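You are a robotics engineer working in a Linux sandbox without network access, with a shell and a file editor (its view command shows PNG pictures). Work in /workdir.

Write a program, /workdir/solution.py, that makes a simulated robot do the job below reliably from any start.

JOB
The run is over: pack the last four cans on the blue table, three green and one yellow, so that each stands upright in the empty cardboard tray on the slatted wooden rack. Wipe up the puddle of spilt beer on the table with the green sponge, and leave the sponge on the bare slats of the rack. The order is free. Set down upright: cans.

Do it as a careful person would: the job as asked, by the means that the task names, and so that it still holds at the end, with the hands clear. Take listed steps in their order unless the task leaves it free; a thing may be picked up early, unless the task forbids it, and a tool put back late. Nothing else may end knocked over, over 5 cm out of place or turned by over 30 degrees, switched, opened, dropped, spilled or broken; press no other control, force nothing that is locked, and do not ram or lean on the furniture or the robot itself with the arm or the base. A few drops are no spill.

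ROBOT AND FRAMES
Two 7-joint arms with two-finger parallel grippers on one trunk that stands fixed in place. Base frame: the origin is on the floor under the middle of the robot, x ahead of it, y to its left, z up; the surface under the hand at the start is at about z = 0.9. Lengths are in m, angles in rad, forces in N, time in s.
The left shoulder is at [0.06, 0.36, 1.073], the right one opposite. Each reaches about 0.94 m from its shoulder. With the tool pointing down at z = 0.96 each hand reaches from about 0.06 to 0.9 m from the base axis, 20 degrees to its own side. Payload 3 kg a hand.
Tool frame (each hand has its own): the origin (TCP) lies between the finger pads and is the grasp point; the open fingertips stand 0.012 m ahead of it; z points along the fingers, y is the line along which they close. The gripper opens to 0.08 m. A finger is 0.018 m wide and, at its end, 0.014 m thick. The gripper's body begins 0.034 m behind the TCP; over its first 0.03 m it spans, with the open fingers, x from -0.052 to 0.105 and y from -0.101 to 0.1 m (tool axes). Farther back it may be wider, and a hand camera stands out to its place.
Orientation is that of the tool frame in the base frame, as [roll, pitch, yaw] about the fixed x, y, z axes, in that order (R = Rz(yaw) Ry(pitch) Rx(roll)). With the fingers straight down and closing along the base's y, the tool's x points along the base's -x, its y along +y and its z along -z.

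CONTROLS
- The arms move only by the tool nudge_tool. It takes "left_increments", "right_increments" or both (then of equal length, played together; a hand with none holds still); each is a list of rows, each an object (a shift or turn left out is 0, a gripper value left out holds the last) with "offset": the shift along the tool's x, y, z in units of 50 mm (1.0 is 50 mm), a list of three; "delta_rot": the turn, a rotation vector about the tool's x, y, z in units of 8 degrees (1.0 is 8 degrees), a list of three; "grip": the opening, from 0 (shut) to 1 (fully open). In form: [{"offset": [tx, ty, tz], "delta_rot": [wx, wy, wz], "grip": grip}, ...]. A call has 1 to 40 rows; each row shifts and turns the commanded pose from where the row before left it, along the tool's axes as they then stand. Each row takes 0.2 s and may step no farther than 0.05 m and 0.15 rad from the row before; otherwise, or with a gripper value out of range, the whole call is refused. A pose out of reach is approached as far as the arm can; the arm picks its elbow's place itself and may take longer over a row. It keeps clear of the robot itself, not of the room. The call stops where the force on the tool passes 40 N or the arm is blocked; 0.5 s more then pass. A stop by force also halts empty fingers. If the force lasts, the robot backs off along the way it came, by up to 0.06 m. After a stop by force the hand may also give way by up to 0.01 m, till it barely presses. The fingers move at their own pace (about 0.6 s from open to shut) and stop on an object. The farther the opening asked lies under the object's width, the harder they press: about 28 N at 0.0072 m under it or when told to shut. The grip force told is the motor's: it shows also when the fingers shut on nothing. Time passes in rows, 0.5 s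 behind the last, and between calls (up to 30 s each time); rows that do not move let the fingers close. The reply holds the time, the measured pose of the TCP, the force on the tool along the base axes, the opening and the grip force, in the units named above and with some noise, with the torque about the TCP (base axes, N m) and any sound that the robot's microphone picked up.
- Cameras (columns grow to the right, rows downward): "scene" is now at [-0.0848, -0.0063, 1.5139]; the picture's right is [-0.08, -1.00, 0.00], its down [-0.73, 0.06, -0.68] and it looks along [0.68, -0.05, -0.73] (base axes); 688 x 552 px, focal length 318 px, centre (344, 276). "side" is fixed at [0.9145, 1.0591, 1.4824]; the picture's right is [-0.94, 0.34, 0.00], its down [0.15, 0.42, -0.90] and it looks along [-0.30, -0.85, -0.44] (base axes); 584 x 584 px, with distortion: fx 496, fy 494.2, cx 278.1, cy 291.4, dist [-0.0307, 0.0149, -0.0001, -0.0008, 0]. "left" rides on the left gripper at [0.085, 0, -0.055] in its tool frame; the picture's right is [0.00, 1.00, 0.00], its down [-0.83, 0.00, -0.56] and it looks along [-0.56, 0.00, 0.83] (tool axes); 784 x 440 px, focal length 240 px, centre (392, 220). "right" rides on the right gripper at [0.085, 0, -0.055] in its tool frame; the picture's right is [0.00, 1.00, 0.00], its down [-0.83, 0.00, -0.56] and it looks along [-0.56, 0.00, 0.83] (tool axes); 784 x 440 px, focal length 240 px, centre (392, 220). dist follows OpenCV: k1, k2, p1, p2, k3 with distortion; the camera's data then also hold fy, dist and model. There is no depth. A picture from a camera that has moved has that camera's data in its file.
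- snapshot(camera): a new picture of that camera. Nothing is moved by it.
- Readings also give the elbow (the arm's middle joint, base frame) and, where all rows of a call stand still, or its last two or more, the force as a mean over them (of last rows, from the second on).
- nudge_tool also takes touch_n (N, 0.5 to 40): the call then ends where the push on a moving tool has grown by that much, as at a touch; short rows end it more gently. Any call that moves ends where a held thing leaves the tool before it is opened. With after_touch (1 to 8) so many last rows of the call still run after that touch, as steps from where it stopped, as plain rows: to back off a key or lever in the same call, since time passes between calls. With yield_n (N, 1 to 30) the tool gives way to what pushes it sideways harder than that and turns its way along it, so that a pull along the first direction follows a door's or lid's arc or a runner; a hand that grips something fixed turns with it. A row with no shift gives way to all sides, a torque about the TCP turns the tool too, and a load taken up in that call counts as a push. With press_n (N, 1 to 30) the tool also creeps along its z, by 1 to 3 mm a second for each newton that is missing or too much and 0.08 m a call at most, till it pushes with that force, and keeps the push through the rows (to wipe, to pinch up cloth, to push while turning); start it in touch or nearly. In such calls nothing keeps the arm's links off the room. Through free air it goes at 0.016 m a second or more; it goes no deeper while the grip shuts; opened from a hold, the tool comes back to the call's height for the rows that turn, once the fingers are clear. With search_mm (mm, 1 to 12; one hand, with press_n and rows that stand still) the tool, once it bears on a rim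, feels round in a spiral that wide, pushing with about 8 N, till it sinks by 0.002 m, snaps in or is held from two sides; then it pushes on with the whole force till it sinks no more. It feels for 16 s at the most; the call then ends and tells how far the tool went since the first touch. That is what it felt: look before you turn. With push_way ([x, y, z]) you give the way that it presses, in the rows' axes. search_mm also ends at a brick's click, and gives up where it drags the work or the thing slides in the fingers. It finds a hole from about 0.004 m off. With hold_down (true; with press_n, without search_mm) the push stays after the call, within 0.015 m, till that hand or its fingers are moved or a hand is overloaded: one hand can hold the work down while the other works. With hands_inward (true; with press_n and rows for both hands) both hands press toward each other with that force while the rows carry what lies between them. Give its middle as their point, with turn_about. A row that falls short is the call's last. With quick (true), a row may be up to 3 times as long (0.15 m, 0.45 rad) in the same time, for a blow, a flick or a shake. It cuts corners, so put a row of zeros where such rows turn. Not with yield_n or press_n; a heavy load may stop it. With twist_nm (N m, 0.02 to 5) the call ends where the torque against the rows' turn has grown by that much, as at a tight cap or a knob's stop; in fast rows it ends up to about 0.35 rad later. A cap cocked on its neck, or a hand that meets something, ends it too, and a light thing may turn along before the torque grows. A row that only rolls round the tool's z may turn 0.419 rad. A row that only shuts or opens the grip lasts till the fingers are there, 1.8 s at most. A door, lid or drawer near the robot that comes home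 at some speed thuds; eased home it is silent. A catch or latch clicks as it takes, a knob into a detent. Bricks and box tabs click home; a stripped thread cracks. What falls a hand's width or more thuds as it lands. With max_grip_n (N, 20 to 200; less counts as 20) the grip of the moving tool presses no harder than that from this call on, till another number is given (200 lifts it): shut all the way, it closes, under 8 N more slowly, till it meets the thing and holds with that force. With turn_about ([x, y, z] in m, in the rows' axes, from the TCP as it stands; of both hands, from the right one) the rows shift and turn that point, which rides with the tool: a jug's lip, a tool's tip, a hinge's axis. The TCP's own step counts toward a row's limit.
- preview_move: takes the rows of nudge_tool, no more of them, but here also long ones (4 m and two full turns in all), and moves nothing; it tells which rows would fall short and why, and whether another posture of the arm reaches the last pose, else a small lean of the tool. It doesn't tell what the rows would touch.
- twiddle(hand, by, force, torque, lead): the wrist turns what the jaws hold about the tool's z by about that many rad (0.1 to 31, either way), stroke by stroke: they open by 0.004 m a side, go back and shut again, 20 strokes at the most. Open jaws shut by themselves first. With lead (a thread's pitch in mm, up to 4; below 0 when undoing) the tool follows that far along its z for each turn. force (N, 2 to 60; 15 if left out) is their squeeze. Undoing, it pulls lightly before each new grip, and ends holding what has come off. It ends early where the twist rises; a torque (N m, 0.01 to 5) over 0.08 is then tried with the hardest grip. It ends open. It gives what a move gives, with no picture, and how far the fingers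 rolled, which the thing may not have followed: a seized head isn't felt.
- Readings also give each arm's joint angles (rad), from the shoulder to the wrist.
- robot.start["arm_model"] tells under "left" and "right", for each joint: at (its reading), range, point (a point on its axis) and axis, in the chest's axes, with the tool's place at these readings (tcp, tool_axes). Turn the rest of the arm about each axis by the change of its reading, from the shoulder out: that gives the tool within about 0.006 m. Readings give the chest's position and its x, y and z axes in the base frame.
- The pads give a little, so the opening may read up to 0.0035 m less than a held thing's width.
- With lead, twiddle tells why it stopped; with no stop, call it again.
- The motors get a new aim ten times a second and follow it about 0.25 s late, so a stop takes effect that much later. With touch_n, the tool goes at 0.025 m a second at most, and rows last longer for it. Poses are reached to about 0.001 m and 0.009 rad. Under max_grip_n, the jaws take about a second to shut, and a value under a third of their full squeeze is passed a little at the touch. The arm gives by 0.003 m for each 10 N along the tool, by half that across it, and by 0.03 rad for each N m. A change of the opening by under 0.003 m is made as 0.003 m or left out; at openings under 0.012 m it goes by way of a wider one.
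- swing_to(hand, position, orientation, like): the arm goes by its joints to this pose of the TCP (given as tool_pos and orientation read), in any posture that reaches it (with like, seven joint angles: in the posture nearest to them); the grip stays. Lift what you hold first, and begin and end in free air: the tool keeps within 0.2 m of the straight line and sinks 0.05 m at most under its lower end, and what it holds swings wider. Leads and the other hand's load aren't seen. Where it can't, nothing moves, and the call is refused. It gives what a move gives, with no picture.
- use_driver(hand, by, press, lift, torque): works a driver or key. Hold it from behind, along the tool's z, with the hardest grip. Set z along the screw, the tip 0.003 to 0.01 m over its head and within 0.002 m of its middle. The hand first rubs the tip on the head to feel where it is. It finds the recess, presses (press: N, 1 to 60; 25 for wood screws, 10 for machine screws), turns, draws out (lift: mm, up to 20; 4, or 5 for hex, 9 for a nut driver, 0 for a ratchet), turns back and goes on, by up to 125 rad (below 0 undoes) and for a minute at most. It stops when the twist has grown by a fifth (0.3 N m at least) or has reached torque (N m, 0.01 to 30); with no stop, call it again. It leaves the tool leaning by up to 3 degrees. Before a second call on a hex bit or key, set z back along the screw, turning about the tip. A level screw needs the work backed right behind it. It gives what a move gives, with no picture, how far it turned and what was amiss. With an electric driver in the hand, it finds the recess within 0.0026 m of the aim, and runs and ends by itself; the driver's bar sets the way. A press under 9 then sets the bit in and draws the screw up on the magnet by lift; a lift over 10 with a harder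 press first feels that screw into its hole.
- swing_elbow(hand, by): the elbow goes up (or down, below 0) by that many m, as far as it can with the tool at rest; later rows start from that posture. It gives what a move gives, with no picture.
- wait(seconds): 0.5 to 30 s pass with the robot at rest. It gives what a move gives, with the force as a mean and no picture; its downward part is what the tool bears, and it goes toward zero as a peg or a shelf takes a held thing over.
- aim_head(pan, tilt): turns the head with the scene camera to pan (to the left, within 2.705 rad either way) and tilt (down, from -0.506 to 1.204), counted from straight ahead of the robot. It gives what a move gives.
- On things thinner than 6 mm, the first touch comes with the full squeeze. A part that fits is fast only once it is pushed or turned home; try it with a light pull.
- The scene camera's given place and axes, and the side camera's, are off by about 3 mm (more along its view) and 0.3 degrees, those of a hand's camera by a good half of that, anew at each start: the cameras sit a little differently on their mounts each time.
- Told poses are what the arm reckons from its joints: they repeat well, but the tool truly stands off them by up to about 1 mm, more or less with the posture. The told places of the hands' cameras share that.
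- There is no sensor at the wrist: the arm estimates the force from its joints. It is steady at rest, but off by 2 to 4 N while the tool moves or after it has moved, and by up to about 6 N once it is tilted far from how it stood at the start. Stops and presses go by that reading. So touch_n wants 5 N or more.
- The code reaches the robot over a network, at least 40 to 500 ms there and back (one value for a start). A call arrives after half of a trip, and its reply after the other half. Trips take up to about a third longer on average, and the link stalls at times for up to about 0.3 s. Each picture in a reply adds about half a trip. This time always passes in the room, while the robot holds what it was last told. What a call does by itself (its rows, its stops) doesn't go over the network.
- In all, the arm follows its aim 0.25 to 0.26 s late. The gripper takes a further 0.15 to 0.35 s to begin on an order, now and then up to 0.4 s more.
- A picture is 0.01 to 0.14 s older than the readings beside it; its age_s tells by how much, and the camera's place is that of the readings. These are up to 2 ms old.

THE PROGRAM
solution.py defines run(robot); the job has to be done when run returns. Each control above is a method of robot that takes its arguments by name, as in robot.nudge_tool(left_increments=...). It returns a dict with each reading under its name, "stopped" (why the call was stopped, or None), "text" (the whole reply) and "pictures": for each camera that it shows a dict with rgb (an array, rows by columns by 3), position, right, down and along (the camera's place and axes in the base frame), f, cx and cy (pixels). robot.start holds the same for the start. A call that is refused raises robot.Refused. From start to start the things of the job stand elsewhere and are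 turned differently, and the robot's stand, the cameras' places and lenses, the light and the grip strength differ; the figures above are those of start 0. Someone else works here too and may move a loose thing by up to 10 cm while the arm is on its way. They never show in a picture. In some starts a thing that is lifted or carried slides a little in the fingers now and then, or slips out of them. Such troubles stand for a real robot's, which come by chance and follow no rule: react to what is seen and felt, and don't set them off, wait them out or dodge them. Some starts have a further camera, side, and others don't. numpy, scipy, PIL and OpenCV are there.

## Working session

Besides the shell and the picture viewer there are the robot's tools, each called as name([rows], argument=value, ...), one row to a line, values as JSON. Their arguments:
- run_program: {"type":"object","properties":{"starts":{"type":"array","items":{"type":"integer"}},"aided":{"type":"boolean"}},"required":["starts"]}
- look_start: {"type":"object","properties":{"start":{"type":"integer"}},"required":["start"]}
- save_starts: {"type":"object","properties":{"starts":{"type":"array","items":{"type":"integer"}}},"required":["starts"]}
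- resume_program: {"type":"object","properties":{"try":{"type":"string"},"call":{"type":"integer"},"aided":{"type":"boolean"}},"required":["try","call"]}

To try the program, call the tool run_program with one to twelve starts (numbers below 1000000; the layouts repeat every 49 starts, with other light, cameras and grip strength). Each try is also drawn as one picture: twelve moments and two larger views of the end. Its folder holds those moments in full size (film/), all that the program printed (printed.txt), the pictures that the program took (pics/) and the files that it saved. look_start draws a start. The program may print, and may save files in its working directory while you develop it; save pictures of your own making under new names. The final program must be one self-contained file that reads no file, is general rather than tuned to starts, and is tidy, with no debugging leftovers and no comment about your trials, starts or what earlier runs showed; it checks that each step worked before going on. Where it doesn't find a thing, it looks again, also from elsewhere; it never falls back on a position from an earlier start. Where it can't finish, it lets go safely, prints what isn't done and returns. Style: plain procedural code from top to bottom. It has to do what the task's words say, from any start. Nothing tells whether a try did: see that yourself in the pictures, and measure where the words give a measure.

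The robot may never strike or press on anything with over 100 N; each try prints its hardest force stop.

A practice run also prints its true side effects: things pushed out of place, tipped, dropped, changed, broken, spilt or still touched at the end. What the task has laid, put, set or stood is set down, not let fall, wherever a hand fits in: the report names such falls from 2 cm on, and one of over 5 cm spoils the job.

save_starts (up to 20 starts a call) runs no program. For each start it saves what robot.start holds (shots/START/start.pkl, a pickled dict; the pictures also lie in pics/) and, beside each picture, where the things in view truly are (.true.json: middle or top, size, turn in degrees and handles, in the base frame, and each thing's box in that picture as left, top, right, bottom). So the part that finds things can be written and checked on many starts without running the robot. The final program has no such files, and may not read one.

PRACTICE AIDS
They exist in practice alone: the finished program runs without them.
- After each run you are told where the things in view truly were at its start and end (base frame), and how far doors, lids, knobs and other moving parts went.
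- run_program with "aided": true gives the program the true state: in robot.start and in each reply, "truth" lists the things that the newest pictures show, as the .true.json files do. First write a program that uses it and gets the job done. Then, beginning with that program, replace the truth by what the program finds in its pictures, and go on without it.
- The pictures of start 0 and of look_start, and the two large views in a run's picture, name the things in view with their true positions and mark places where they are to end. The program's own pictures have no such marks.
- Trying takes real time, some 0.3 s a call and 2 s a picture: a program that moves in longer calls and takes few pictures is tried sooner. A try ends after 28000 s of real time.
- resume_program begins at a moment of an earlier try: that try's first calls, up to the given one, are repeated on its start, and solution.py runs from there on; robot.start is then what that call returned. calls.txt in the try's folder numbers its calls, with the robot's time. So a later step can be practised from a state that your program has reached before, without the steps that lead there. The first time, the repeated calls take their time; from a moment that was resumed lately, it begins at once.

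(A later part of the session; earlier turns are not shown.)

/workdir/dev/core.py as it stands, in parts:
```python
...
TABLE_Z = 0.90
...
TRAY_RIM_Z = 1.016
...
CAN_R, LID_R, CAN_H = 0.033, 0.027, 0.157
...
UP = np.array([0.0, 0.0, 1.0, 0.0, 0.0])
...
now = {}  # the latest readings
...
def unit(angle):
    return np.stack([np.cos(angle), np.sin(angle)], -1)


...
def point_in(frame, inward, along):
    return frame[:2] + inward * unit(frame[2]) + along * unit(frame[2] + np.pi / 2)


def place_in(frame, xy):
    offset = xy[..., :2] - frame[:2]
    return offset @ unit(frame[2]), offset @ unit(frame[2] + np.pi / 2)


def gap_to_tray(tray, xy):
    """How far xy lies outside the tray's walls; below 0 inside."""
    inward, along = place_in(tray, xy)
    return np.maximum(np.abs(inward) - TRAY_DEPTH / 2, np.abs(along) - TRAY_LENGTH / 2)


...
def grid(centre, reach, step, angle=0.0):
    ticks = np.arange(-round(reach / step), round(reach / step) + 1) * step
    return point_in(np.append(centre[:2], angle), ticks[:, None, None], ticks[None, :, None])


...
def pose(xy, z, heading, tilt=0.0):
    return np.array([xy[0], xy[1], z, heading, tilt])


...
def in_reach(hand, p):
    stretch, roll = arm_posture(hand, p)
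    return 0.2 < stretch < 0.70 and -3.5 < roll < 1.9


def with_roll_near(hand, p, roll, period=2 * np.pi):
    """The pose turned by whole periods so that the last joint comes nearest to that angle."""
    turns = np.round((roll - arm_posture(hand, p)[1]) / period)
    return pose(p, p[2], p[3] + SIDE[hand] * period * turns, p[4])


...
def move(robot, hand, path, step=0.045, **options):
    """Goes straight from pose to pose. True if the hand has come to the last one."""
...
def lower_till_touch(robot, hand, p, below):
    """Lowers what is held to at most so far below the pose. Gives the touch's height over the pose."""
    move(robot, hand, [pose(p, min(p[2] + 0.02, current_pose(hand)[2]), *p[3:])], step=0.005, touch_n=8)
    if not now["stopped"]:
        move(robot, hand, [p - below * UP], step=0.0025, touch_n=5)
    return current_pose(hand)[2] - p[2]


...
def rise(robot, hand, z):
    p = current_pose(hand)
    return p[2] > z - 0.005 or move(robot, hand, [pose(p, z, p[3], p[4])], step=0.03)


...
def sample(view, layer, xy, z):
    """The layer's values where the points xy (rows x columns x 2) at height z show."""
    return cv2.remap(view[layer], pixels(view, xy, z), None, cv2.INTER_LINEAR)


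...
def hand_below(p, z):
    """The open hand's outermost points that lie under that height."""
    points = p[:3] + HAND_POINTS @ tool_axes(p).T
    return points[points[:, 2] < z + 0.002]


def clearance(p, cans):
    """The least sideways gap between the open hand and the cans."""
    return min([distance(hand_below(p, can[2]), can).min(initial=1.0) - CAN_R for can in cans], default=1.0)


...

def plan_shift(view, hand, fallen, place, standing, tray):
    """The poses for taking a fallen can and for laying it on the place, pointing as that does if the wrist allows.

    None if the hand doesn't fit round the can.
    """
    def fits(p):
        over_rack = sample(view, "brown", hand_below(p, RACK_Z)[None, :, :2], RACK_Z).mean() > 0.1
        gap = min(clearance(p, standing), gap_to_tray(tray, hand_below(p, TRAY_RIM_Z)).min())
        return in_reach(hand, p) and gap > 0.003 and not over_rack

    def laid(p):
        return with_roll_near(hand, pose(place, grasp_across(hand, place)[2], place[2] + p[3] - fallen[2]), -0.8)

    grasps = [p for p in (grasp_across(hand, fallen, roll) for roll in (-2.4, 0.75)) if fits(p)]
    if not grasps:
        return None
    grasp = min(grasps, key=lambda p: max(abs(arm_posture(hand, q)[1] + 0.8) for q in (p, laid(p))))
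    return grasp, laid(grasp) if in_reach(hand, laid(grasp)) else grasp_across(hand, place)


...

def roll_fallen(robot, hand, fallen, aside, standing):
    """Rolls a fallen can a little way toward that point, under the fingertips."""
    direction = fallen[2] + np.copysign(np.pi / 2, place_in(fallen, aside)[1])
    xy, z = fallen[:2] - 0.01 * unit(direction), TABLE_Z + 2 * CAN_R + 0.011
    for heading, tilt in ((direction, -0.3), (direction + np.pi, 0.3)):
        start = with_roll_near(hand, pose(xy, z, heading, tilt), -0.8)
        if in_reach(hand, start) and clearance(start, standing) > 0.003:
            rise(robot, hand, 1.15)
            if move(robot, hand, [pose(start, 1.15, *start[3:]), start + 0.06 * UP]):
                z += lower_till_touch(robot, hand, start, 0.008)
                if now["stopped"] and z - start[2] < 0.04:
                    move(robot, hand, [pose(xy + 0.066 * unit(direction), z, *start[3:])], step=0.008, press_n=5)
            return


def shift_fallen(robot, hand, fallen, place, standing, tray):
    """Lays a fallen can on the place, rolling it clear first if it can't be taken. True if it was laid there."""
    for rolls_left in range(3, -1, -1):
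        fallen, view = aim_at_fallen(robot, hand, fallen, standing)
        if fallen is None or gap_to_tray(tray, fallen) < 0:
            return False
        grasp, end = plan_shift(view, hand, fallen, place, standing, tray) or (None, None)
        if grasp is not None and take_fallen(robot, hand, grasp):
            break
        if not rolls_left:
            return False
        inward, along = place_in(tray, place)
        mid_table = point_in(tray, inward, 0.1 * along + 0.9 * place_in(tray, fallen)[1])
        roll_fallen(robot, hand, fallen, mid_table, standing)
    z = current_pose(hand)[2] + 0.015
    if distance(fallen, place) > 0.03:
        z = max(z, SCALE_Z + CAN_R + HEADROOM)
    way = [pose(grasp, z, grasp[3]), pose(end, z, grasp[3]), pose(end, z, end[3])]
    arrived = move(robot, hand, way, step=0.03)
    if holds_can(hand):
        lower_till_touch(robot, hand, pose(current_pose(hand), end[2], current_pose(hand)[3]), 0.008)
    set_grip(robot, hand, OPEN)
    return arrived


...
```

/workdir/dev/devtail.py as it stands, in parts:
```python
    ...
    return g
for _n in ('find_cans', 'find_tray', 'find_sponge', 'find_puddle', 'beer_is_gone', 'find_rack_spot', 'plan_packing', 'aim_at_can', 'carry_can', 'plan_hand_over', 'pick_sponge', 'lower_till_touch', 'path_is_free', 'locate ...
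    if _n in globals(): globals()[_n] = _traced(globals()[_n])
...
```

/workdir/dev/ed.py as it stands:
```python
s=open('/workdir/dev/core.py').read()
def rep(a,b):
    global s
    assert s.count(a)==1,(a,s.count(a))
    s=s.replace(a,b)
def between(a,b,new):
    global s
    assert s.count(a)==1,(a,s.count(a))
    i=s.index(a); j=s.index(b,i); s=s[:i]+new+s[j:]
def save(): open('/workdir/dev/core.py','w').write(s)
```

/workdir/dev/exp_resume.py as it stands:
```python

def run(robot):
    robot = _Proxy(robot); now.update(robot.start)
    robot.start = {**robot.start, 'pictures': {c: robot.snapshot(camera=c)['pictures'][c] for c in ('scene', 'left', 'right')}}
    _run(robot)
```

run_program(starts=[200,201,202,203,204,205,206,207,208,209])

```text
start 200: the program ran to its end; ended at 220 s after 124 calls; force stops 0; side effects: none; picture: runs/023_start200/film.png
truly, at the start (base frame, m): dark ale can middle [0.383, -0.134, 0.978], turned -59.0 degrees; empty tray top [0.812, -0.121, 0.945], turned -89.0 degrees; dark ale can middle [0.386, -0.279, 0.978], turned 5.0 degrees; dark ale can middle [0.398, -0.35, 0.978], turned 38.0 degrees; pilsner can middle [0.543, 0.208, 0.978], turned 86.0 degrees; sponge middle [0.585, 0.318, 0.916]; slatted rack top [0.88, 0.095, 0.942], turned -90.0 degrees; can tab middle [0.532, 0.209, 1.054], turned to -0.0 degrees (shut 0.0, open 85.0); can tab middle [0.378, -0.271, 1.054], turned to -0.0 degrees (shut 0.0, open 85.0); can tab middle [0.376, -0.126, 1.054], turned to -0.0 degrees (shut 0.0, open 85.0); scale power key middle [0.576, -0.246, 0.924], slid to -0.0 (shut 0.0, open 0.002); digital scale middle [0.566, -0.18, 0.917], turned 41.0 degrees; scale zero key middle [0.63, -0.198,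 0.924], slid to -0.0 (shut 0.0, open 0.002); empty tray middle [0.812, -0.121, 0.979], turned -89.0 degrees
truly, at the end (base frame, m): dark ale can middle [0.737, -0.265, 1.023], turned -91.0 degrees; dark ale can middle [0.735, -0.08, 1.023], turned 77.0 degrees; dark ale can middle [0.736, -0.164, 1.023], turned 54.0 degrees; pilsner can middle [0.733, 0.017, 1.023], turned 5.0 degrees; sponge middle [0.759, 0.411, 0.958]; slatted rack top [0.88, 0.095, 0.942], turned -90.0 degrees; near outfeed clamp knob middle [0.302, -0.79, 1.007], turned to 0.0 degrees (shut 0.0, open 180.0); far outfeed clamp knob middle [0.498, -0.79, 1.007], turned to 0.0 degrees (shut 0.0, open 180.0)
truly, parts that move: can tab turns from 0 (shut) to 85 (open) degrees: -0 at the start, -0 to -0 on the way, -0 at the end; can tab turns from 0 (shut) to 85 (open) degrees: -0 at the start, -0 to -0 on the way, -0 at the end; can tab turns from 0 (shut) to 85 (open) degrees: -0 at the start, -0 to -0 on the way, -0 at the end; scale power key slides from 0 (shut) to 2 (open) mm: -0 at the start, -0 to -0 on the way, -0 at the end; scale zero key slides from 0 (shut) to 2 (open) mm: -0 at the start, -0 to -0 on the way, -0 at the end; near outfeed clamp knob turns from 0 (shut) to 180 (open) degrees: 0 at the start, 0 to 0 on the way, 0 at the end; far outfeed clamp knob turns from 0 (shut) to 180 (open) degrees: 0 at the start, 0 to 0 on the way, 0 at the end; air regulator knob turns from -135 (shut) to 135 (open) degrees: 0 at the start, 0 to 0 on the way, 0 at the end
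Done: the cans stand in the tray, the table is dry and the sponge lies on the slats.

start 201: the program ran to its end; ended at 199 s after 105 calls; force stops 0; side effects: none; picture: runs/023_start201/film.png
truly, at the start (base frame, m): dark ale can middle [0.392, -0.109, 0.978], turned 125.0 degrees; empty tray top [0.812, -0.021, 0.945], turned -89.0 degrees; dark ale can middle [0.386, -0.179, 0.978], turned 5.0 degrees; dark ale can middle [0.398, -0.25, 0.978], turned 38.0 degrees; pilsner can middle [0.522, 0.347, 0.978], turned 26.0 degrees; sponge middle [0.41, 0.388, 0.916]; slatted rack top [0.88, 0.195, 0.942], turned -90.0 degrees; can tab middle [0.517, 0.357, 1.054], turned to -0.0 degrees (shut 0.0, open 85.0); can tab middle [0.378, -0.171, 1.054], turned to -0.0 degrees (shut 0.0, open 85.0); scale power key middle [0.576, -0.146, 0.924], slid to -0.0 (shut 0.0, open 0.002); can tab middle [0.39, -0.256, 1.054], turned to -0.0 degrees (shut 0.0, open 85.0); scale zero key middle [0.63, -0.098, 0.924], slid to -0.0 (shut 0.0, open 0.002); digital scale middle [0.566, -0.08, 0.917], turned 41.0 degrees; empty tray middle [0.812, -0.021, 0.979], turned -89.0 degrees
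truly, at the end (base frame, m): dark ale can middle [0.737, 0.022, 1.023], turned -125.0 degrees; empty tray top [0.812, -0.021, 0.945], turned -89.0 degrees; dark ale can middle [0.736, -0.064, 1.023], turned 103.0 degrees; dark ale can middle [0.736, -0.164, 1.023], turned 113.0 degrees; pilsner can middle [0.735, 0.12, 1.023], turned -14.0 degrees; sponge middle [0.759, 0.392, 0.958]; slatted rack top [0.88, 0.195, 0.942], turned -90.0 degrees; near outfeed clamp knob middle [0.302, -0.69, 1.007], turned to 0.0 degrees (shut 0.0, open 180.0); far outfeed clamp knob middle [0.498, -0.69, 1.007], turned to 0.0 degrees (shut 0.0, open 180.0); air regulator knob middle [0.439, -0.894, 1.236], turned to 0.0 degrees (shut -135.0, open 135.0)
truly, parts that move: can tab turns from 0 (shut) to 85 (open) degrees: -0 at the start, -0 to -0 on the way, -0 at the end; can tab turns from 0 (shut) to 85 (open) degrees: -0 at the start, -0 to -0 on the way, -0 at the end; scale power key slides from 0 (shut) to 2 (open) mm: -0 at the start, -0 to -0 on the way, -0 at the end; can tab turns from 0 (shut) to 85 (open) degrees: -0 at the start, -0 to -0 on the way, -0 at the end; scale zero key slides from 0 (shut) to 2 (open) mm: -0 at the start, -0 to -0 on the way, -0 at the end; near outfeed clamp knob turns from 0 (shut) to 180 (open) degrees: 0 at the start, 0 to 0 on the way, 0 at the end; far outfeed clamp knob turns from 0 (shut) to 180 (open) degrees: 0 at the start, 0 to 0 on the way, 0 at the end; air regulator knob turns from -135 (shut) to 135 (open) degrees: 0 at the start, 0 to 0 on the way, 0 at the end
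Done: the cans stand in the tray, the table is dry and the sponge lies on the slats.

start 202: the program ran to its end; ended at 668 s after 357 calls; force stops 12, the hardest at 65 N; side effects: can tipped; can was dropped, not set down; picture: runs/023_start202/film.png
truly, at the start (base frame, m): dark ale can middle [0.39, -0.139, 0.978], turned 15.0 degrees; empty tray top [0.812, -0.071, 0.945], turned -89.0 degrees; dark ale can middle [0.386, -0.229, 0.978], turned 5.0 degrees; dark ale can middle [0.398, -0.3, 0.978], turned 38.0 degrees; pilsner can middle [0.457, 0.243, 0.978], turned -119.0 degrees; sponge middle [0.412, 0.132, 0.916]; slatted rack top [0.88, 0.145, 0.942], turned -90.0 degrees; can tab middle [0.466, 0.238, 1.054], turned to -0.0 degrees (shut 0.0, open 85.0); can tab middle [0.39, -0.306, 1.054], turned to -0.0 degrees (shut 0.0, open 85.0); can tab middle [0.378, -0.221, 1.054], turned to -0.0 degrees (shut 0.0, open 85.0); can tab middle [0.38, -0.144, 1.054], turned to -0.0 degrees (shut 0.0, open 85.0); scale power key middle [0.576, -0.195, 0.924], slid to -0.0 (shut 0.0, open 0.002); digital scale middle [0.566, -0.13, 0.917], turned 41.0 degrees; scale zero key middle [0.63, -0.148, 0.924], slid to -0.0 (shut 0.0, open 0.002)
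truly, at the end (base frame, m): dark ale can middle [0.733, -0.221, 1.023], turned 16.0 degrees; empty tray top [0.812, -0.071, 0.945], turned -89.0 degrees; dark ale can middle [0.731, -0.035, 1.023], turned 47.0 degrees; dark ale can middle [0.402, -0.409, 0.933], turned 0.0 degrees; pilsner can middle [0.728, 0.072, 1.023], turned 169.0 degrees; sponge middle [0.755, 0.361, 0.958]; slatted rack top [0.88, 0.145, 0.942], turned -90.0 degrees; can tab middle [0.392, -0.484, 0.931], turned to 0.0 degrees (shut 0.0, open 85.0); near outfeed clamp knob middle [0.302, -0.74, 1.007], turned to 0.0 degrees (shut 0.0, open 180.0); far outfeed clamp knob middle [0.498, -0.74, 1.007], turned to 0.0 degrees (shut 0.0, open 180.0); air regulator knob middle [0.439, -0.943, 1.236], turned to 0.0 degrees (shut -135.0, open 135.0)
truly, parts that move: can tab turns from 0 (shut) to 85 (open) degrees: -0 at the start, -0 to -0 on the way, -0 at the end; can tab turns from 0 (shut) to 85 (open) degrees: -0 at the start, -0 to -0 on the way, -0 at the end; can tab turns from 0 (shut) to 85 (open) degrees: -0 at the start, -0 to -0 on the way, -0 at the end; can tab turns from 0 (shut) to 85 (open) degrees: -0 at the start, -0 to -0 on the way, -0 at the end; scale power key slides from 0 (shut) to 2 (open) mm: -0 at the start, -0 to -0 on the way, -0 at the end; scale zero key slides from 0 (shut) to 2 (open) mm: -0 at the start, -0 to -0 on the way, -0 at the end; near outfeed clamp knob turns from 0 (shut) to 180 (open) degrees: 0 at the start, 0 to 0 on the way, 0 at the end; far outfeed clamp knob turns from 0 (shut) to 180 (open) degrees: 0 at the start, 0 to 0 on the way, 0 at the end
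Not done: only 3 of the 4 cans were seen to stand in the tray.

start 203: the program ran to its end; ended at 241 s after 124 calls; force stops 0; side effects: none; picture: runs/023_start203/film.png
truly, at the start (base frame, m): dark ale can middle [0.392, -0.109, 0.978], turned 125.0 degrees; empty tray top [0.812, -0.021, 0.945], turned -89.0 degrees; dark ale can middle [0.386, -0.179, 0.978], turned 5.0 degrees; dark ale can middle [0.398, -0.25, 0.978], turned 38.0 degrees; pilsner can middle [0.548, 0.178, 0.978], turned -126.0 degrees; sponge middle [0.509, 0.506, 0.916]; slatted rack top [0.88, 0.195, 0.942], turned -90.0 degrees; can tab middle [0.4, -0.117, 1.054], turned to -0.0 degrees (shut 0.0, open 85.0); can tab middle [0.378, -0.171, 1.054], turned to -0.0 degrees (shut 0.0, open 85.0); can tab middle [0.557, 0.172, 1.054], turned to -0.0 degrees (shut 0.0, open 85.0); can tab middle [0.39, -0.256, 1.054], turned to -0.0 degrees (shut 0.0, open 85.0); scale power key middle [0.576, -0.146, 0.924], slid to -0.0 (shut 0.0, open 0.002); digital scale middle [0.566, -0.08, 0.917], turned 41.0 degrees; scale zero key middle [0.63, -0.098, 0.924], slid to -0.0 (shut 0.0, open 0.002); empty tray middle [0.812, -0.021, 0.979], turned -89.0 degrees
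truly, at the end (base frame, m): dark ale can middle [0.736, 0.018, 1.023], turned -115.0 degrees; empty tray top [0.812, -0.021, 0.945], turned -89.0 degrees; dark ale can middle [0.735, -0.064, 1.023], turned 101.0 degrees; dark ale can middle [0.736, -0.164, 1.023], turned 110.0 degrees; pilsner can middle [0.734, 0.117, 1.023], turned -158.0 degrees; sponge middle [0.757, 0.38, 0.958]; slatted rack top [0.88, 0.195, 0.942], turned -90.0 degrees; far outfeed clamp knob middle [0.498, -0.69, 1.007], turned to 0.0 degrees (shut 0.0, open 180.0)
truly, parts that move: can tab turns from 0 (shut) to 85 (open) degrees: -0 at the start, -0 to -0 on the way, -0 at the end; can tab turns from 0 (shut) to 85 (open) degrees: -0 at the start, -0 to -0 on the way, -0 at the end; can tab turns from 0 (shut) to 85 (open) degrees: -0 at the start, -0 to -0 on the way, -0 at the end; can tab turns from 0 (shut) to 85 (open) degrees: -0 at the start, -0 to -0 on the way, -0 at the end; scale power key slides from 0 (shut) to 2 (open) mm: -0 at the start, -0 to -0 on the way, -0 at the end; scale zero key slides from 0 (shut) to 2 (open) mm: -0 at the start, -0 to -0 on the way, -0 at the end; far outfeed clamp knob turns from 0 (shut) to 180 (open) degrees: 0 at the start, 0 to 0 on the way, 0 at the end; can tab turns from 0 (shut) to 85 (open) degrees: -0 at the start, -0 to -0 on the way, -0 at the end
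Done: the cans stand in the tray, the table is dry and the sponge lies on the slats.

start 204: the program ran to its end; ended at 207 s after 105 calls; force stops 0; side effects: none; picture: runs/023_start204/film.png
truly, at the start (base frame, m): dark ale can middle [0.392, -0.159, 0.978], turned 125.0 degrees; empty tray top [0.812, -0.071, 0.945], turned -89.0 degrees; dark ale can middle [0.386, -0.229, 0.978], turned 5.0 degrees; dark ale can middle [0.398, -0.3, 0.978], turned 38.0 degrees; pilsner can middle [0.551, 0.233, 0.978], turned -4.0 degrees; sponge middle [0.453, 0.366, 0.916]; slatted rack top [0.88, 0.145, 0.942], turned -90.0 degrees; can tab middle [0.552, 0.244, 1.054], turned to -0.0 degrees (shut 0.0, open 85.0); can tab middle [0.4, -0.167, 1.054], turned to -0.0 degrees (shut 0.0, open 85.0); can tab middle [0.378, -0.221, 1.054], turned to -0.0 degrees (shut 0.0, open 85.0); can tab middle [0.39, -0.306, 1.054], turned to -0.0 degrees (shut 0.0, open 85.0); scale power key middle [0.576, -0.196, 0.924], slid to -0.0 (shut 0.0, open 0.002); digital scale middle [0.566, -0.13, 0.917], turned 41.0 degrees; scale zero key middle [0.63, -0.148, 0.924], slid to -0.0 (shut 0.0, open 0.002); empty tray middle [0.812, -0.071, 0.979], turned -89.0 degrees
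truly, at the end (base frame, m): dark ale can middle [0.732, -0.212, 1.023], turned 149.0 degrees; empty tray top [0.812, -0.071, 0.945], turned -89.0 degrees; dark ale can middle [0.729, -0.026, 1.023], turned 45.0 degrees; dark ale can middle [0.729, -0.112, 1.023], turned 46.0 degrees; pilsner can middle [0.727, 0.075, 1.023], turned -84.0 degrees; sponge middle [0.766, 0.332, 0.958]; slatted rack top [0.88, 0.145, 0.942], turned -90.0 degrees; near outfeed clamp knob middle [0.302, -0.74, 1.007], turned to 0.0 degrees (shut 0.0, open 180.0); far outfeed clamp knob middle [0.498, -0.74, 1.007], turned to 0.0 degrees (shut 0.0, open 180.0); air regulator knob middle [0.439, -0.944, 1.236], turned to 0.0 degrees (shut -135.0, open 135.0)
truly, parts that move: can tab turns from 0 (shut) to 85 (open) degrees: -0 at the start, -0 to -0 on the way, -0 at the end; can tab turns from 0 (shut) to 85 (open) degrees: -0 at the start, -0 to -0 on the way, -0 at the end; can tab turns from 0 (shut) to 85 (open) degrees: -0 at the start, -0 to -0 on the way, -0 at the end; can tab turns from 0 (shut) to 85 (open) degrees: -0 at the start, -0 to -0 on the way, -0 at the end; scale power key slides from 0 (shut) to 2 (open) mm: -0 at the start, -0 to -0 on the way, -0 at the end; scale zero key slides from 0 (shut) to 2 (open) mm: -0 at the start, -0 to -0 on the way, -0 at the end; near outfeed clamp knob turns from 0 (shut) to 180 (open) degrees: 0 at the start, 0 to 0 on the way, 0 at the end; far outfeed clamp knob turns from 0 (shut) to 180 (open) degrees: 0 at the start, 0 to 0 on the way, 0 at the end
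Done: the cans stand in the tray, the table is dry and the sponge lies on the slats.

start 205: the program ran to its end; ended at 300 s after 161 calls; force stops 0; side effects: none; picture: runs/023_start205/film.png
truly, at the start (base frame, m): dark ale can middle [0.43, -0.177, 0.978], turned 72.0 degrees; empty tray top [0.862, -0.121, 0.945], turned -89.0 degrees; dark ale can middle [0.436, -0.279, 0.978], turned 5.0 degrees; dark ale can middle [0.448, -0.35, 0.978], turned 38.0 degrees; pilsner can middle [0.552, 0.195, 0.978], turned -126.0 degrees; sponge middle [0.565, 0.374, 0.916]; slatted rack top [0.93, 0.095, 0.942], turned -90.0 degrees; can tab middle [0.561, 0.189, 1.054], turned to -0.0 degrees (shut 0.0, open 85.0); can tab middle [0.428, -0.271, 1.054], turned to -0.0 degrees (shut 0.0, open 85.0); can tab middle [0.428, -0.188, 1.054], turned to -0.0 degrees (shut 0.0, open 85.0); can tab middle [0.44, -0.356, 1.054], turned to -0.0 degrees (shut 0.0, open 85.0); scale power key middle [0.626, -0.246, 0.924], slid to -0.0 (shut 0.0, open 0.002); digital scale middle [0.616, -0.18, 0.917], turned 41.0 degrees; scale zero key middle [0.68, -0.198, 0.924], slid to -0.0 (shut 0.0, open 0.002)
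truly, at the end (base frame, m): dark ale can middle [0.876, -0.262, 1.023], turned 103.0 degrees; empty tray top [0.862, -0.121, 0.945], turned -89.0 degrees; dark ale can middle [0.78, -0.262, 1.023], turned 61.0 degrees; dark ale can middle [0.789, -0.075, 1.023], turned 107.0 degrees; pilsner can middle [0.778, 0.012, 1.023], turned -157.0 degrees; sponge middle [0.801, 0.359, 0.958]; slatted rack top [0.93, 0.095, 0.942], turned -90.0 degrees; far outfeed clamp knob middle [0.548, -0.79, 1.007], turned to 0.0 degrees (shut 0.0, open 180.0)
truly, parts that move: can tab turns from 0 (shut) to 85 (open) degrees: -0 at the start, -0 to -0 on the way, -0 at the end; can tab turns from 0 (shut) to 85 (open) degrees: -0 at the start, -0 to -0 on the way, -0 at the end; can tab turns from 0 (shut) to 85 (open) degrees: -0 at the start, -0 to -0 on the way, -0 at the end; can tab turns from 0 (shut) to 85 (open) degrees: -0 at the start, -0 to -0 on the way, -0 at the end; scale power key slides from 0 (shut) to 2 (open) mm: -0 at the start, -0 to -0 on the way, -0 at the end; scale zero key slides from 0 (shut) to 2 (open) mm: -0 at the start, -0 to -0 on the way, -0 at the end; near outfeed clamp knob turns from 0 (shut) to 180 (open) degrees: 0 at the start, 0 to 0 on the way, 0 at the end; far outfeed clamp knob turns from 0 (shut) to 180 (open) degrees: 0 at the start, 0 to 0 on the way, 0 at the end
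Done: the cans stand in the tray, the table is dry and the sponge lies on the slats.

start 206: the program ran to its end; ended at 194 s after 105 calls; force stops 0; side effects: none; picture: runs/023_start206/film.png
truly, at the start (base frame, m): dark ale can middle [0.342, -0.209, 0.978], turned 125.0 degrees; empty tray top [0.762, -0.121, 0.945], turned -89.0 degrees; dark ale can middle [0.336, -0.279, 0.978], turned 5.0 degrees; dark ale can middle [0.348, -0.35, 0.978], turned 38.0 degrees; pilsner can middle [0.524, 0.087, 0.978], turned -141.0 degrees; sponge middle [0.479, 0.278, 0.916]; slatted rack top [0.83, 0.095, 0.942], turned -90.0 degrees; can tab middle [0.531, 0.079, 1.054], turned to -0.0 degrees (shut 0.0, open 85.0); can tab middle [0.35, -0.217, 1.054], turned to -0.0 degrees (shut 0.0, open 85.0); can tab middle [0.328, -0.271, 1.054], turned to -0.0 degrees (shut 0.0, open 85.0); can tab middle [0.34, -0.356, 1.054], turned to -0.0 degrees (shut 0.0, open 85.0); scale power key middle [0.526, -0.245, 0.924], slid to -0.0 (shut 0.0, open 0.002); digital scale middle [0.516, -0.18, 0.917], turned 41.0 degrees; scale zero key middle [0.58, -0.198, 0.924], slid to -0.0 (shut 0.0, open 0.002); empty tray middle [0.762, -0.121, 0.979], turned -89.0 degrees
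truly, at the end (base frame, m): dark ale can middle [0.68, -0.079, 1.023], turned 125.0 degrees; empty tray top [0.762, -0.121, 0.945], turned -89.0 degrees; dark ale can middle [0.685, -0.268, 1.023], turned 22.0 degrees; dark ale can middle [0.684, -0.166, 1.023], turned 53.0 degrees; pilsner can middle [0.679, 0.018, 1.023], turned -157.0 degrees; sponge middle [0.7, 0.333, 0.958]; slatted rack top [0.83, 0.095, 0.942], turned -90.0 degrees; far outfeed clamp knob middle [0.448, -0.79, 1.007], turned to 0.0 degrees (shut 0.0, open 180.0); near outfeed clamp knob middle [0.252, -0.79, 1.007], turned to 0.0 degrees (shut 0.0, open 180.0); red stop button middle [0.65, 0.633, 0.967], slid to -0.0 (shut 0.0, open 0.005)
truly, parts that move: can tab turns from 0 (shut) to 85 (open) degrees: -0 at the start, -0 to -0 on the way, -0 at the end; can tab turns from 0 (shut) to 85 (open) degrees: -0 at the start, -0 to -0 on the way, -0 at the end; can tab turns from 0 (shut) to 85 (open) degrees: -0 at the start, -0 to -0 on the way, -0 at the end; can tab turns from 0 (shut) to 85 (open) degrees: -0 at the start, -0 to -0 on the way, -0 at the end; scale power key slides from 0 (shut) to 2 (open) mm: -0 at the start, -0 to -0 on the way, -0 at the end; scale zero key slides from 0 (shut) to 2 (open) mm: -0 at the start, -0 to -0 on the way, -0 at the end; red stop button slides from 0 (shut) to 5 (open) mm: -0 at the start, -0 to -0 on the way, -0 at the end; far outfeed clamp knob turns from 0 (shut) to 180 (open) degrees: 0 at the start, 0 to 0 on the way, 0 at the end
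Done: the cans stand in the tray, the table is dry and the sponge lies on the slats.

start 207: the program ran to its end; ended at 188 s after 105 calls; force stops 0; side effects: none; picture: runs/023_start207/film.png
truly, at the start (base frame, m): dark ale can middle [0.389, -0.097, 0.978], turned -29.0 degrees; empty tray top [0.812, -0.071, 0.945], turned -89.0 degrees; dark ale can middle [0.386, -0.229, 0.978], turned 5.0 degrees; dark ale can middle [0.398, -0.3, 0.978], turned 38.0 degrees; pilsner can middle [0.59, 0.143, 0.978], turned -42.0 degrees; sponge middle [0.419, 0.299, 0.916]; slatted rack top [0.88, 0.145, 0.942], turned -90.0 degrees; can tab middle [0.597, 0.151, 1.054], turned to -0.0 degrees (shut 0.0, open 85.0); can tab middle [0.39, -0.306, 1.054], turned to -0.0 degrees (shut 0.0, open 85.0); can tab middle [0.378, -0.221, 1.054], turned to -0.0 degrees (shut 0.0, open 85.0); can tab middle [0.379, -0.094, 1.054], turned to -0.0 degrees (shut 0.0, open 85.0); scale power key middle [0.576, -0.196, 0.924], slid to -0.0 (shut 0.0, open 0.002); digital scale middle [0.566, -0.13, 0.917], turned 41.0 degrees; scale zero key middle [0.63, -0.148, 0.924], slid to -0.0 (shut 0.0, open 0.002)
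truly, at the end (base frame, m): dark ale can middle [0.834, -0.208, 1.023], turned -4.0 degrees; empty tray top [0.812, -0.071, 0.945], turned -89.0 degrees; dark ale can middle [0.733, -0.11, 1.023], turned 54.0 degrees; dark ale can middle [0.736, -0.211, 1.023], turned 54.0 degrees; pilsner can middle [0.73, 0.075, 1.023], turned -98.0 degrees; sponge middle [0.762, 0.358, 0.958]; slatted rack top [0.88, 0.145, 0.942], turned -90.0 degrees; near outfeed clamp knob middle [0.302, -0.74, 1.007], turned to 0.0 degrees (shut 0.0, open 180.0); far outfeed clamp knob middle [0.498, -0.74, 1.007], turned to 0.0 degrees (shut 0.0, open 180.0); air regulator knob middle [0.439, -0.944, 1.236], turned to 0.0 degrees (shut -135.0, open 135.0)
truly, parts that move: can tab turns from 0 (shut) to 85 (open) degrees: -0 at the start, -0 to -0 on the way, -0 at the end; can tab turns from 0 (shut) to 85 (open) degrees: -0 at the start, -0 to -0 on the way, -0 at the end; can tab turns from 0 (shut) to 85 (open) degrees: -0 at the start, -0 to -0 on the way, -0 at the end; can tab turns from 0 (shut) to 85 (open) degrees: -0 at the start, -0 to -0 on the way, -0 at the end; scale power key slides from 0 (shut) to 2 (open) mm: -0 at the start, -0 to -0 on the way, -0 at the end; scale zero key slides from 0 (shut) to 2 (open) mm: -0 at the start, -0 to -0 on the way, -0 at the end; near outfeed clamp knob turns from 0 (shut) to 180 (open) degrees: 0 at the start, 0 to 0 on the way, 0 at the end; far outfeed clamp knob turns from 0 (shut) to 180 (open) degrees: 0 at the start, 0 to 0 on the way, 0 at the end
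Done: the cans stand in the tray, the table is dry and the sponge lies on the slats.

start 208: the program ran to its end; ended at 199 s after 105 calls; force stops 0; side effects: none; picture: runs/023_start208/film.png
truly, at the start (base frame, m): dark ale can middle [0.389, -0.166, 0.978], turned -59.0 degrees; empty tray top [0.812, -0.121, 0.945], turned -89.0 degrees; dark ale can middle [0.386, -0.279, 0.978], turned 5.0 degrees; dark ale can middle [0.398, -0.35, 0.978], turned 38.0 degrees; pilsner can middle [0.455, 0.084, 0.978], turned -19.0 degrees; sponge middle [0.408, 0.296, 0.916]; slatted rack top [0.88, 0.095, 0.942], turned -90.0 degrees; can tab middle [0.459, 0.094, 1.054], turned to -0.0 degrees (shut 0.0, open 85.0); can tab middle [0.39, -0.356, 1.054], turned to -0.0 degrees (shut 0.0, open 85.0); can tab middle [0.378, -0.271, 1.054], turned to -0.0 degrees (shut 0.0, open 85.0); scale power key middle [0.576, -0.246, 0.924], slid to -0.0 (shut 0.0, open 0.002); scale zero key middle [0.63, -0.198, 0.924], slid to -0.0 (shut 0.0, open 0.002); can tab middle [0.382, -0.158, 1.054], turned to -0.0 degrees (shut 0.0, open 85.0); digital scale middle [0.566, -0.18, 0.917], turned 41.0 degrees; empty tray middle [0.812, -0.121, 0.979], turned -89.0 degrees
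truly, at the end (base frame, m): dark ale can middle [0.735, -0.266, 1.023], turned -83.0 degrees; empty tray top [0.812, -0.121, 0.945], turned -89.0 degrees; dark ale can middle [0.733, -0.081, 1.023], turned 79.0 degrees; dark ale can middle [0.734, -0.166, 1.023], turned 53.0 degrees; pilsner can middle [0.728, 0.019, 1.023], turned -85.0 degrees; sponge middle [0.765, 0.361, 0.958]; slatted rack top [0.88, 0.095, 0.942], turned -90.0 degrees; near outfeed clamp knob middle [0.302, -0.79, 1.007], turned to 0.0 degrees (shut 0.0, open 180.0); far outfeed clamp knob middle [0.498, -0.79, 1.007], turned to 0.0 degrees (shut 0.0, open 180.0); air regulator knob middle [0.439, -0.994, 1.236], turned to 0.0 degrees (shut -135.0, open 135.0)
truly, parts that move: can tab turns from 0 (shut) to 85 (open) degrees: -0 at the start, -0 to -0 on the way, -0 at the end; can tab turns from 0 (shut) to 85 (open) degrees: -0 at the start, -0 to -0 on the way, -0 at the end; can tab turns from 0 (shut) to 85 (open) degrees: -0 at the start, -0 to -0 on the way, -0 at the end; scale power key slides from 0 (shut) to 2 (open) mm: -0 at the start, -0 to -0 on the way, -0 at the end; scale zero key slides from 0 (shut) to 2 (open) mm: -0 at the start, -0 to -0 on the way, -0 at the end; can tab turns from 0 (shut) to 85 (open) degrees: -0 at the start, -0 to -0 on the way, -0 at the end; near outfeed clamp knob turns from 0 (shut) to 180 (open) degrees: 0 at the start, 0 to 0 on the way, 0 at the end; far outfeed clamp knob turns from 0 (shut) to 180 (open) degrees: 0 at the start, 0 to 0 on the way, 0 at the end
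Done: the cans stand in the tray, the table is dry and the sponge lies on the slats.

start 209: the program ran to its end; ended at 198 s after 105 calls; force stops 0; side effects: none; picture: runs/023_start209/film.png
truly, at the start (base frame, m): dark ale can middle [0.386, -0.128, 0.978], turned -89.0 degrees; empty tray top [0.812, -0.071, 0.945], turned -89.0 degrees; dark ale can middle [0.386, -0.229, 0.978], turned 5.0 degrees; dark ale can middle [0.398, -0.3, 0.978], turned 38.0 degrees; pilsner can middle [0.45, 0.229, 0.978], turned -26.0 degrees; sponge middle [0.575, 0.428, 0.916]; slatted rack top [0.88, 0.145, 0.942], turned -90.0 degrees; can tab middle [0.39, -0.306, 1.054], turned to -0.0 degrees (shut 0.0, open 85.0); can tab middle [0.378, -0.221, 1.054], turned to -0.0 degrees (shut 0.0, open 85.0); can tab middle [0.455, 0.239, 1.054], turned to -0.0 degrees (shut 0.0, open 85.0); can tab middle [0.384, -0.117, 1.054], turned to -0.0 degrees (shut 0.0, open 85.0); scale power key middle [0.576, -0.195, 0.924], slid to -0.0 (shut 0.0, open 0.002); scale zero key middle [0.63, -0.148, 0.924], slid to -0.0 (shut 0.0, open 0.002); digital scale middle [0.566, -0.13, 0.917], turned 41.0 degrees; empty tray middle [0.812, -0.071, 0.979], turned -89.0 degrees
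truly, at the end (base frame, m): dark ale can middle [0.832, -0.216, 1.023], turned -49.0 degrees; empty tray top [0.812, -0.071, 0.945], turned -89.0 degrees; dark ale can middle [0.734, -0.115, 1.023], turned 54.0 degrees; dark ale can middle [0.735, -0.217, 1.023], turned 54.0 degrees; pilsner can middle [0.733, 0.069, 1.023], turned -81.0 degrees; sponge middle [0.758, 0.319, 0.958]; slatted rack top [0.88, 0.145, 0.942], turned -90.0 degrees; far outfeed clamp knob middle [0.498, -0.74, 1.007], turned to 0.0 degrees (shut 0.0, open 180.0); air regulator knob middle [0.439, -0.943, 1.236], turned to 0.0 degrees (shut -135.0, open 135.0)
truly, parts that move: can tab turns from 0 (shut) to 85 (open) degrees: -0 at the start, -0 to -0 on the way, -0 at the end; can tab turns from 0 (shut) to 85 (open) degrees: -0 at the start, -0 to -0 on the way, -0 at the end; can tab turns from 0 (shut) to 85 (open) degrees: -0 at the start, -0 to -0 on the way, -0 at the end; can tab turns from 0 (shut) to 85 (open) degrees: -0 at the start, -0 to -0 on the way, -0 at the end; scale power key slides from 0 (shut) to 2 (open) mm: -0 at the start, -0 to -0 on the way, -0 at the end; scale zero key slides from 0 (shut) to 2 (open) mm: -0 at the start, -0 to -0 on the way, -0 at the end; far outfeed clamp knob turns from 0 (shut) to 180 (open) degrees: 0 at the start, 0 to 0 on the way, 0 at the end; air regulator knob turns from -135 (shut) to 135 (open) degrees: 0 at the start, 0 to 0 on the way, 0 at the end
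Done: the cans stand in the tray, the table is dry and the sponge lies on the slats.
```

View /workdir/runs/023_start202/film.png

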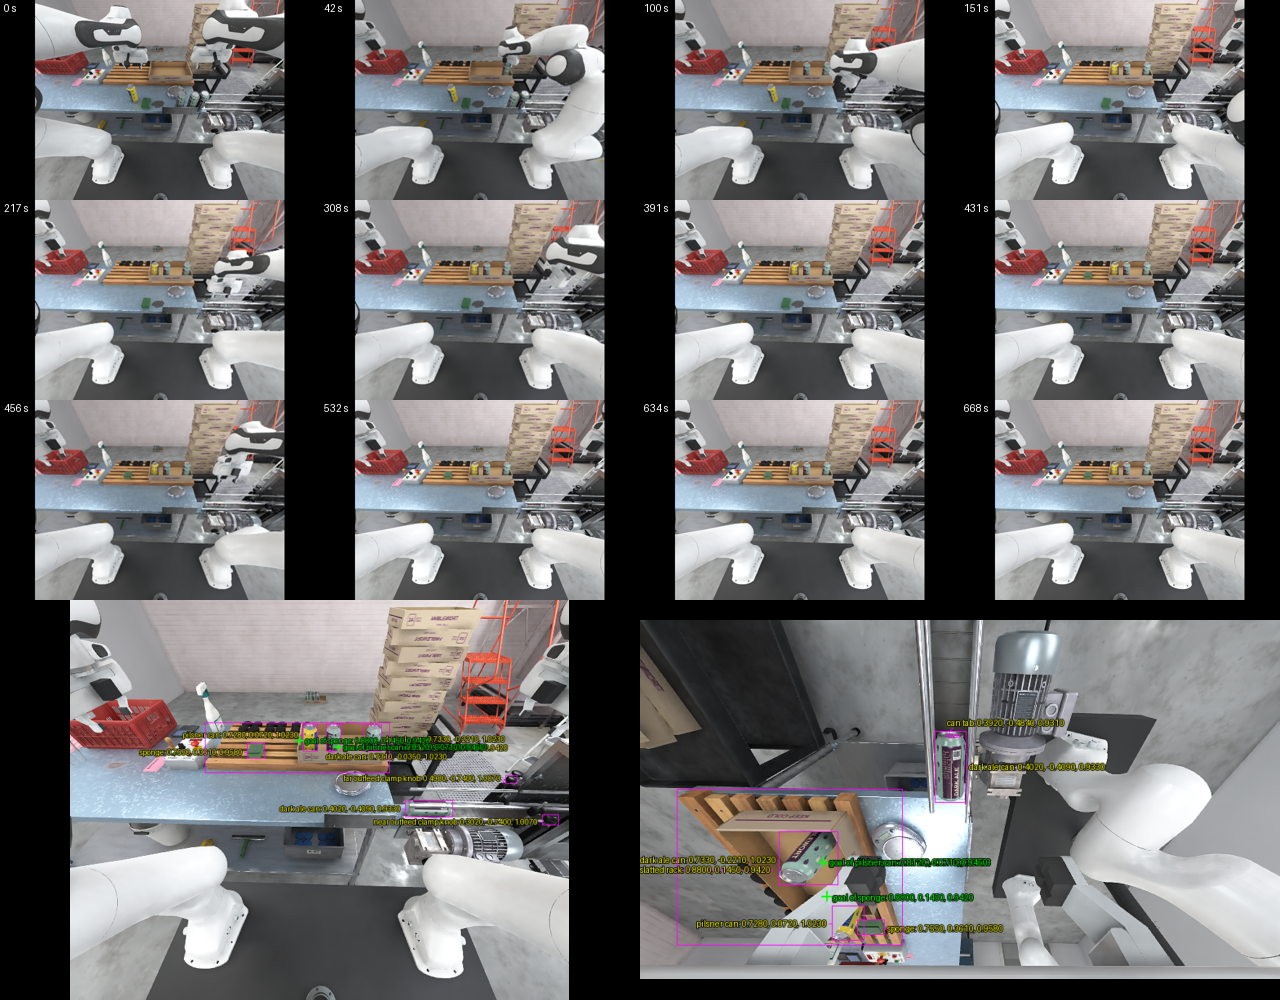

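```bash
cd /workdir; ls runs/023_start202 runs/023_start202/film; sed -n 1,200p runs/023_start202/calls.txt | awk '{printf "%s:%s:%s ", $1,$2,substr($4,1,4)}' | cut -c1-2500; echo; ls runs/023_start202/pics | grep png | tr '\n' ' '
```

```text
runs/023_start202:
calls.txt
film
film.png
pics
printed.txt
solution.py

runs/023_start202/film:
00_0s.png
01_42s.png
02_100s.png
03_151s.png
04_217s.png
05_308s.png
06_391s.png
07_431s.png
08_456s.png
09_532s.png
10_634s.png
11_668s.png
1:3.0:nudg 2:4.3:swin 3:7.3:nudg 4:8.6:swin 5:8.7:snap 6:13.7:nudg 7:13.8:snap 8:17.5:nudg 9:18.7:swin 10:19.0:snap 11:26.5:nudg 12:26.6:snap 13:27.7:nudg 14:27.8:snap 15:28.0:prev 16:28.8:nudg 17:31.6:nudg 18:33.4:nudg 19:37.0:nudg 20:38.4:nudg 21:42.4:nudg 22:45.2:nudg 23:46.4:nudg 24:48.6:nudg 25:51.8:nudg 26:52.6:swin 27:52.8:snap 28:53.2:snap 29:57.0:nudg 30:57.1:snap 31:59.0:nudg 32:59.1:snap 33:59.3:prev 34:60.1:nudg 35:63.1:nudg 36:65.0:nudg 37:69.0:nudg 38:71.3:nudg 39:75.4:nudg 40:77.9:nudg 41:79.9:nudg 42:82.2:nudg 43:85.5:nudg 44:86.3:swin 45:86.5:snap 46:86.9:snap 47:89.5:nudg 48:89.6:snap 49:90.7:nudg 50:90.8:snap 51:91.0:prev 52:91.9:nudg 53:94.9:nudg 54:96.6:nudg 55:98.5:nudg 56:100.3:nudg 57:101.6:nudg 58:104.3:nudg 59:105.2:swin 60:105.3:snap 61:111.2:nudg 62:111.3:snap 63:115.7:nudg 64:116.7:swin 65:116.9:snap 66:117.3:snap 67:117.8:snap 68:121.4:nudg 69:121.5:snap 70:123.4:nudg 71:123.5:snap 72:123.8:prev 73:124.5:nudg 74:127.5:nudg 75:129.3:nudg 76:133.1:nudg 77:134.6:nudg 78:138.6:nudg 79:141.3:nudg 80:142.5:nudg 81:145.5:nudg 82:149.3:nudg 83:150.5:swin 84:150.6:snap 85:151.0:snap 86:151.5:snap 87:151.9:snap 88:152.4:snap 89:154.9:nudg 90:155.0:snap 91:155.9:nudg 92:161.4:nudg 93:162.8:nudg 94:164.4:nudg 95:168.1:nudg 96:170.4:nudg 97:172.8:nudg 98:174.3:nudg 99:176.1:nudg 100:179.1:nudg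 101:179.2:snap 102:180.1:nudg 103:185.6:nudg 104:187.0:nudg 105:188.6:nudg 106:192.2:nudg 107:194.6:nudg 108:197.2:nudg 109:198.9:nudg 110:200.8:nudg 111:203.8:nudg 112:203.9:snap 113:204.9:nudg 114:210.5:nudg 115:211.8:nudg 116:213.4:nudg 117:217.0:nudg 118:219.4:nudg 119:221.9:nudg 120:223.6:nudg 121:225.4:nudg 122:228.4:nudg 123:228.5:snap 124:229.4:nudg 125:235.0:nudg 126:236.3:nudg 127:238.1:nudg 128:240.3:nudg 129:241.2:swin 130:242.7:nudg 131:243.6:swin 132:243.7:snap 133:249.4:nudg 134:249.5:snap 135:254.0:nudg 136:254.9:swin 137:255.2:snap 138:255.6:snap 139:256.0:snap 140:256.5:snap 141:258.2:nudg 142:258.3:snap 143:260.1:nudg 144:265.6:nudg 145:266.9:nudg 146:268.5:nudg 147:272.1:nudg 148:274.6:nudg 149:276.9:nudg 150:278.5:nudg 151:280.3:nudg 152:283.3:nudg 153:283.4:snap 154:284.4:nudg 155:289.9:nudg 156:291.2:nudg 157:292.9:nudg 158:296.4:nudg 159:298.7:nudg 160:301.2:nudg 161:302.9:nudg 162:304.7:nudg 163:307.7:nudg 164:307.8:snap 165:308.7:nudg 166:314.2:nudg 167:315.6:nudg 168:317.2:nudg 169:320.8:nudg 170:323.2:nudg 171:325.5:nudg 172:327.6:nudg 173:329.5:nudg 174:332.6:nudg 175:332.6:snap 176:333.6:nudg 177:339.1:nudg 178:340.5:nud

000_left.png 000_right.png 000_scene.png 000_side.png 006_scene.png 008_right.png 012_scene.png 015_right.png 017_right.png 034_scene.png 035_scene.png 037_right.png 040_right.png 057_scene.png 058_scene.png 060_right.png 062_right.png 074_scene.png 077_right.png 080_scene.png 081_left.png 082_right.png 084_left.png 087_left.png 103_scene.png 104_scene.png 105_left.png 106_right.png 107_scene.png 109_right.png 122_right.png 136_right.png 148_right.png 159_scene.png 161_right.png 164_scene.png 165_left.png 166_right.png 167_scene.png 169_right.png 181_right.png 194_right.png 206_right.png 216_scene.png 218_right.png 221_scene.png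 222_left.png 223_right.png 225_scene.png 228_scene.png 231_left.png 235_left.png 240_right.png 243_scene.png 244_scene.png 245_scene.png 247_left.png 265_scene.png 266_scene.png 267_scene.png 268_left.png 269_right.png 270_scene.png 272_right.png 284_right.png 296_right.png 308_right.png 317_scene.png 319_right.png 322_scene.png 323_left.png 324_right.png 325_scene.png 327_right.png 338_right.png 350_right.png 362_right.png 372_scene.png 374_right.png 377_scene.png 378_left.png 379_right.png 381_scene.png 384_scene.png 387_left.png 391_left.png 395_right.png 
```

```bash
cd /workdir/dev; cp core.py core_v5.py; python - <<'E'
from ed import *
between('def roll_fallen(', 'def shift_fallen(', '''def draw_fallen(robot, hand, view, fallen, goal, standing, tray):
    """Moves a fallen can toward the goal under the fingertips: rolled if the table is free beside it, else
    drawn lengthwise."""
    ahead, aside = place_in(fallen, goal)
    across = fallen[2] + np.copysign(np.pi / 2, aside)
    flank = grid(fallen[:2] + 0.06 * unit(across), 0.07, 0.01, across)[6:9]
    if sample(view, "table", flank, TABLE_Z).mean() > 0.7:
        xy, way, press = fallen[:2] - 0.01 * unit(across), 0.066 * unit(across), 5
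    else:
        xy, way, press = fallen[:2], np.clip(ahead, -0.12, 0.12) * unit(fallen[2]), 12
    for heading, tilt in ((across, 0.0), (across + np.pi, 0.0), (across, -0.3), (across + np.pi, 0.3)):
        start = with_roll_near(hand, pose(xy, TABLE_Z + 2 * CAN_R + 0.011, heading, tilt), -0.8)
        if hand_fits(hand, start, standing, tray):
            rise(robot, hand, 1.15)
            if move(robot, hand, [pose(start, 1.15, *start[3:]), start + 0.06 * UP]):
                height = lower_till_touch(robot, hand, start, 0.008)
                if now["stopped"] and height < 0.04:
                    end = pose(xy + way, start[2] + height, *start[3:])
                    move(robot, hand, [end], step=0.005, press_n=press, touch_n=25)
            return


''')
rep('''        mid_table = point_in(tray, inward, 0.1 * along + 0.9 * place_in(tray, fallen)[1])
        roll_fallen(robot, hand, fallen, mid_table, standing)''','''        mid_table = point_in(tray, inward, 0.15 * along + 0.85 * place_in(tray, fallen)[1])
        draw_fallen(robot, hand, view, fallen, mid_table, standing, tray)''')
rep('rolling it clear first','drawing it clear first')
rep('for rolls_left in','for draws_left in'); rep('if not rolls_left','if not draws_left')
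rep('''def plan_shift(view''','''def hand_fits(hand, p, standing, tray):
    gap = min(clearance(p, standing), gap_to_tray(tray, hand_below(p, TRAY_RIM_Z)).min())
    return in_reach(hand, p) and gap > 0.003


def plan_shift(view''')
rep('''        gap = min(clearance(p, standing), gap_to_tray(tray, hand_below(p, TRAY_RIM_Z)).min())
        return in_reach(hand, p) and gap > 0.003 and not over_rack
''','''        return hand_fits(hand, p, standing, tray) and not over_rack
''')
save()
E
sed -i "s/'roll_fallen', /'draw_fallen', /" devtail.py; cat core.py devtail.py exp_resume.py > ../solution.py
```

```text
(no output)
```

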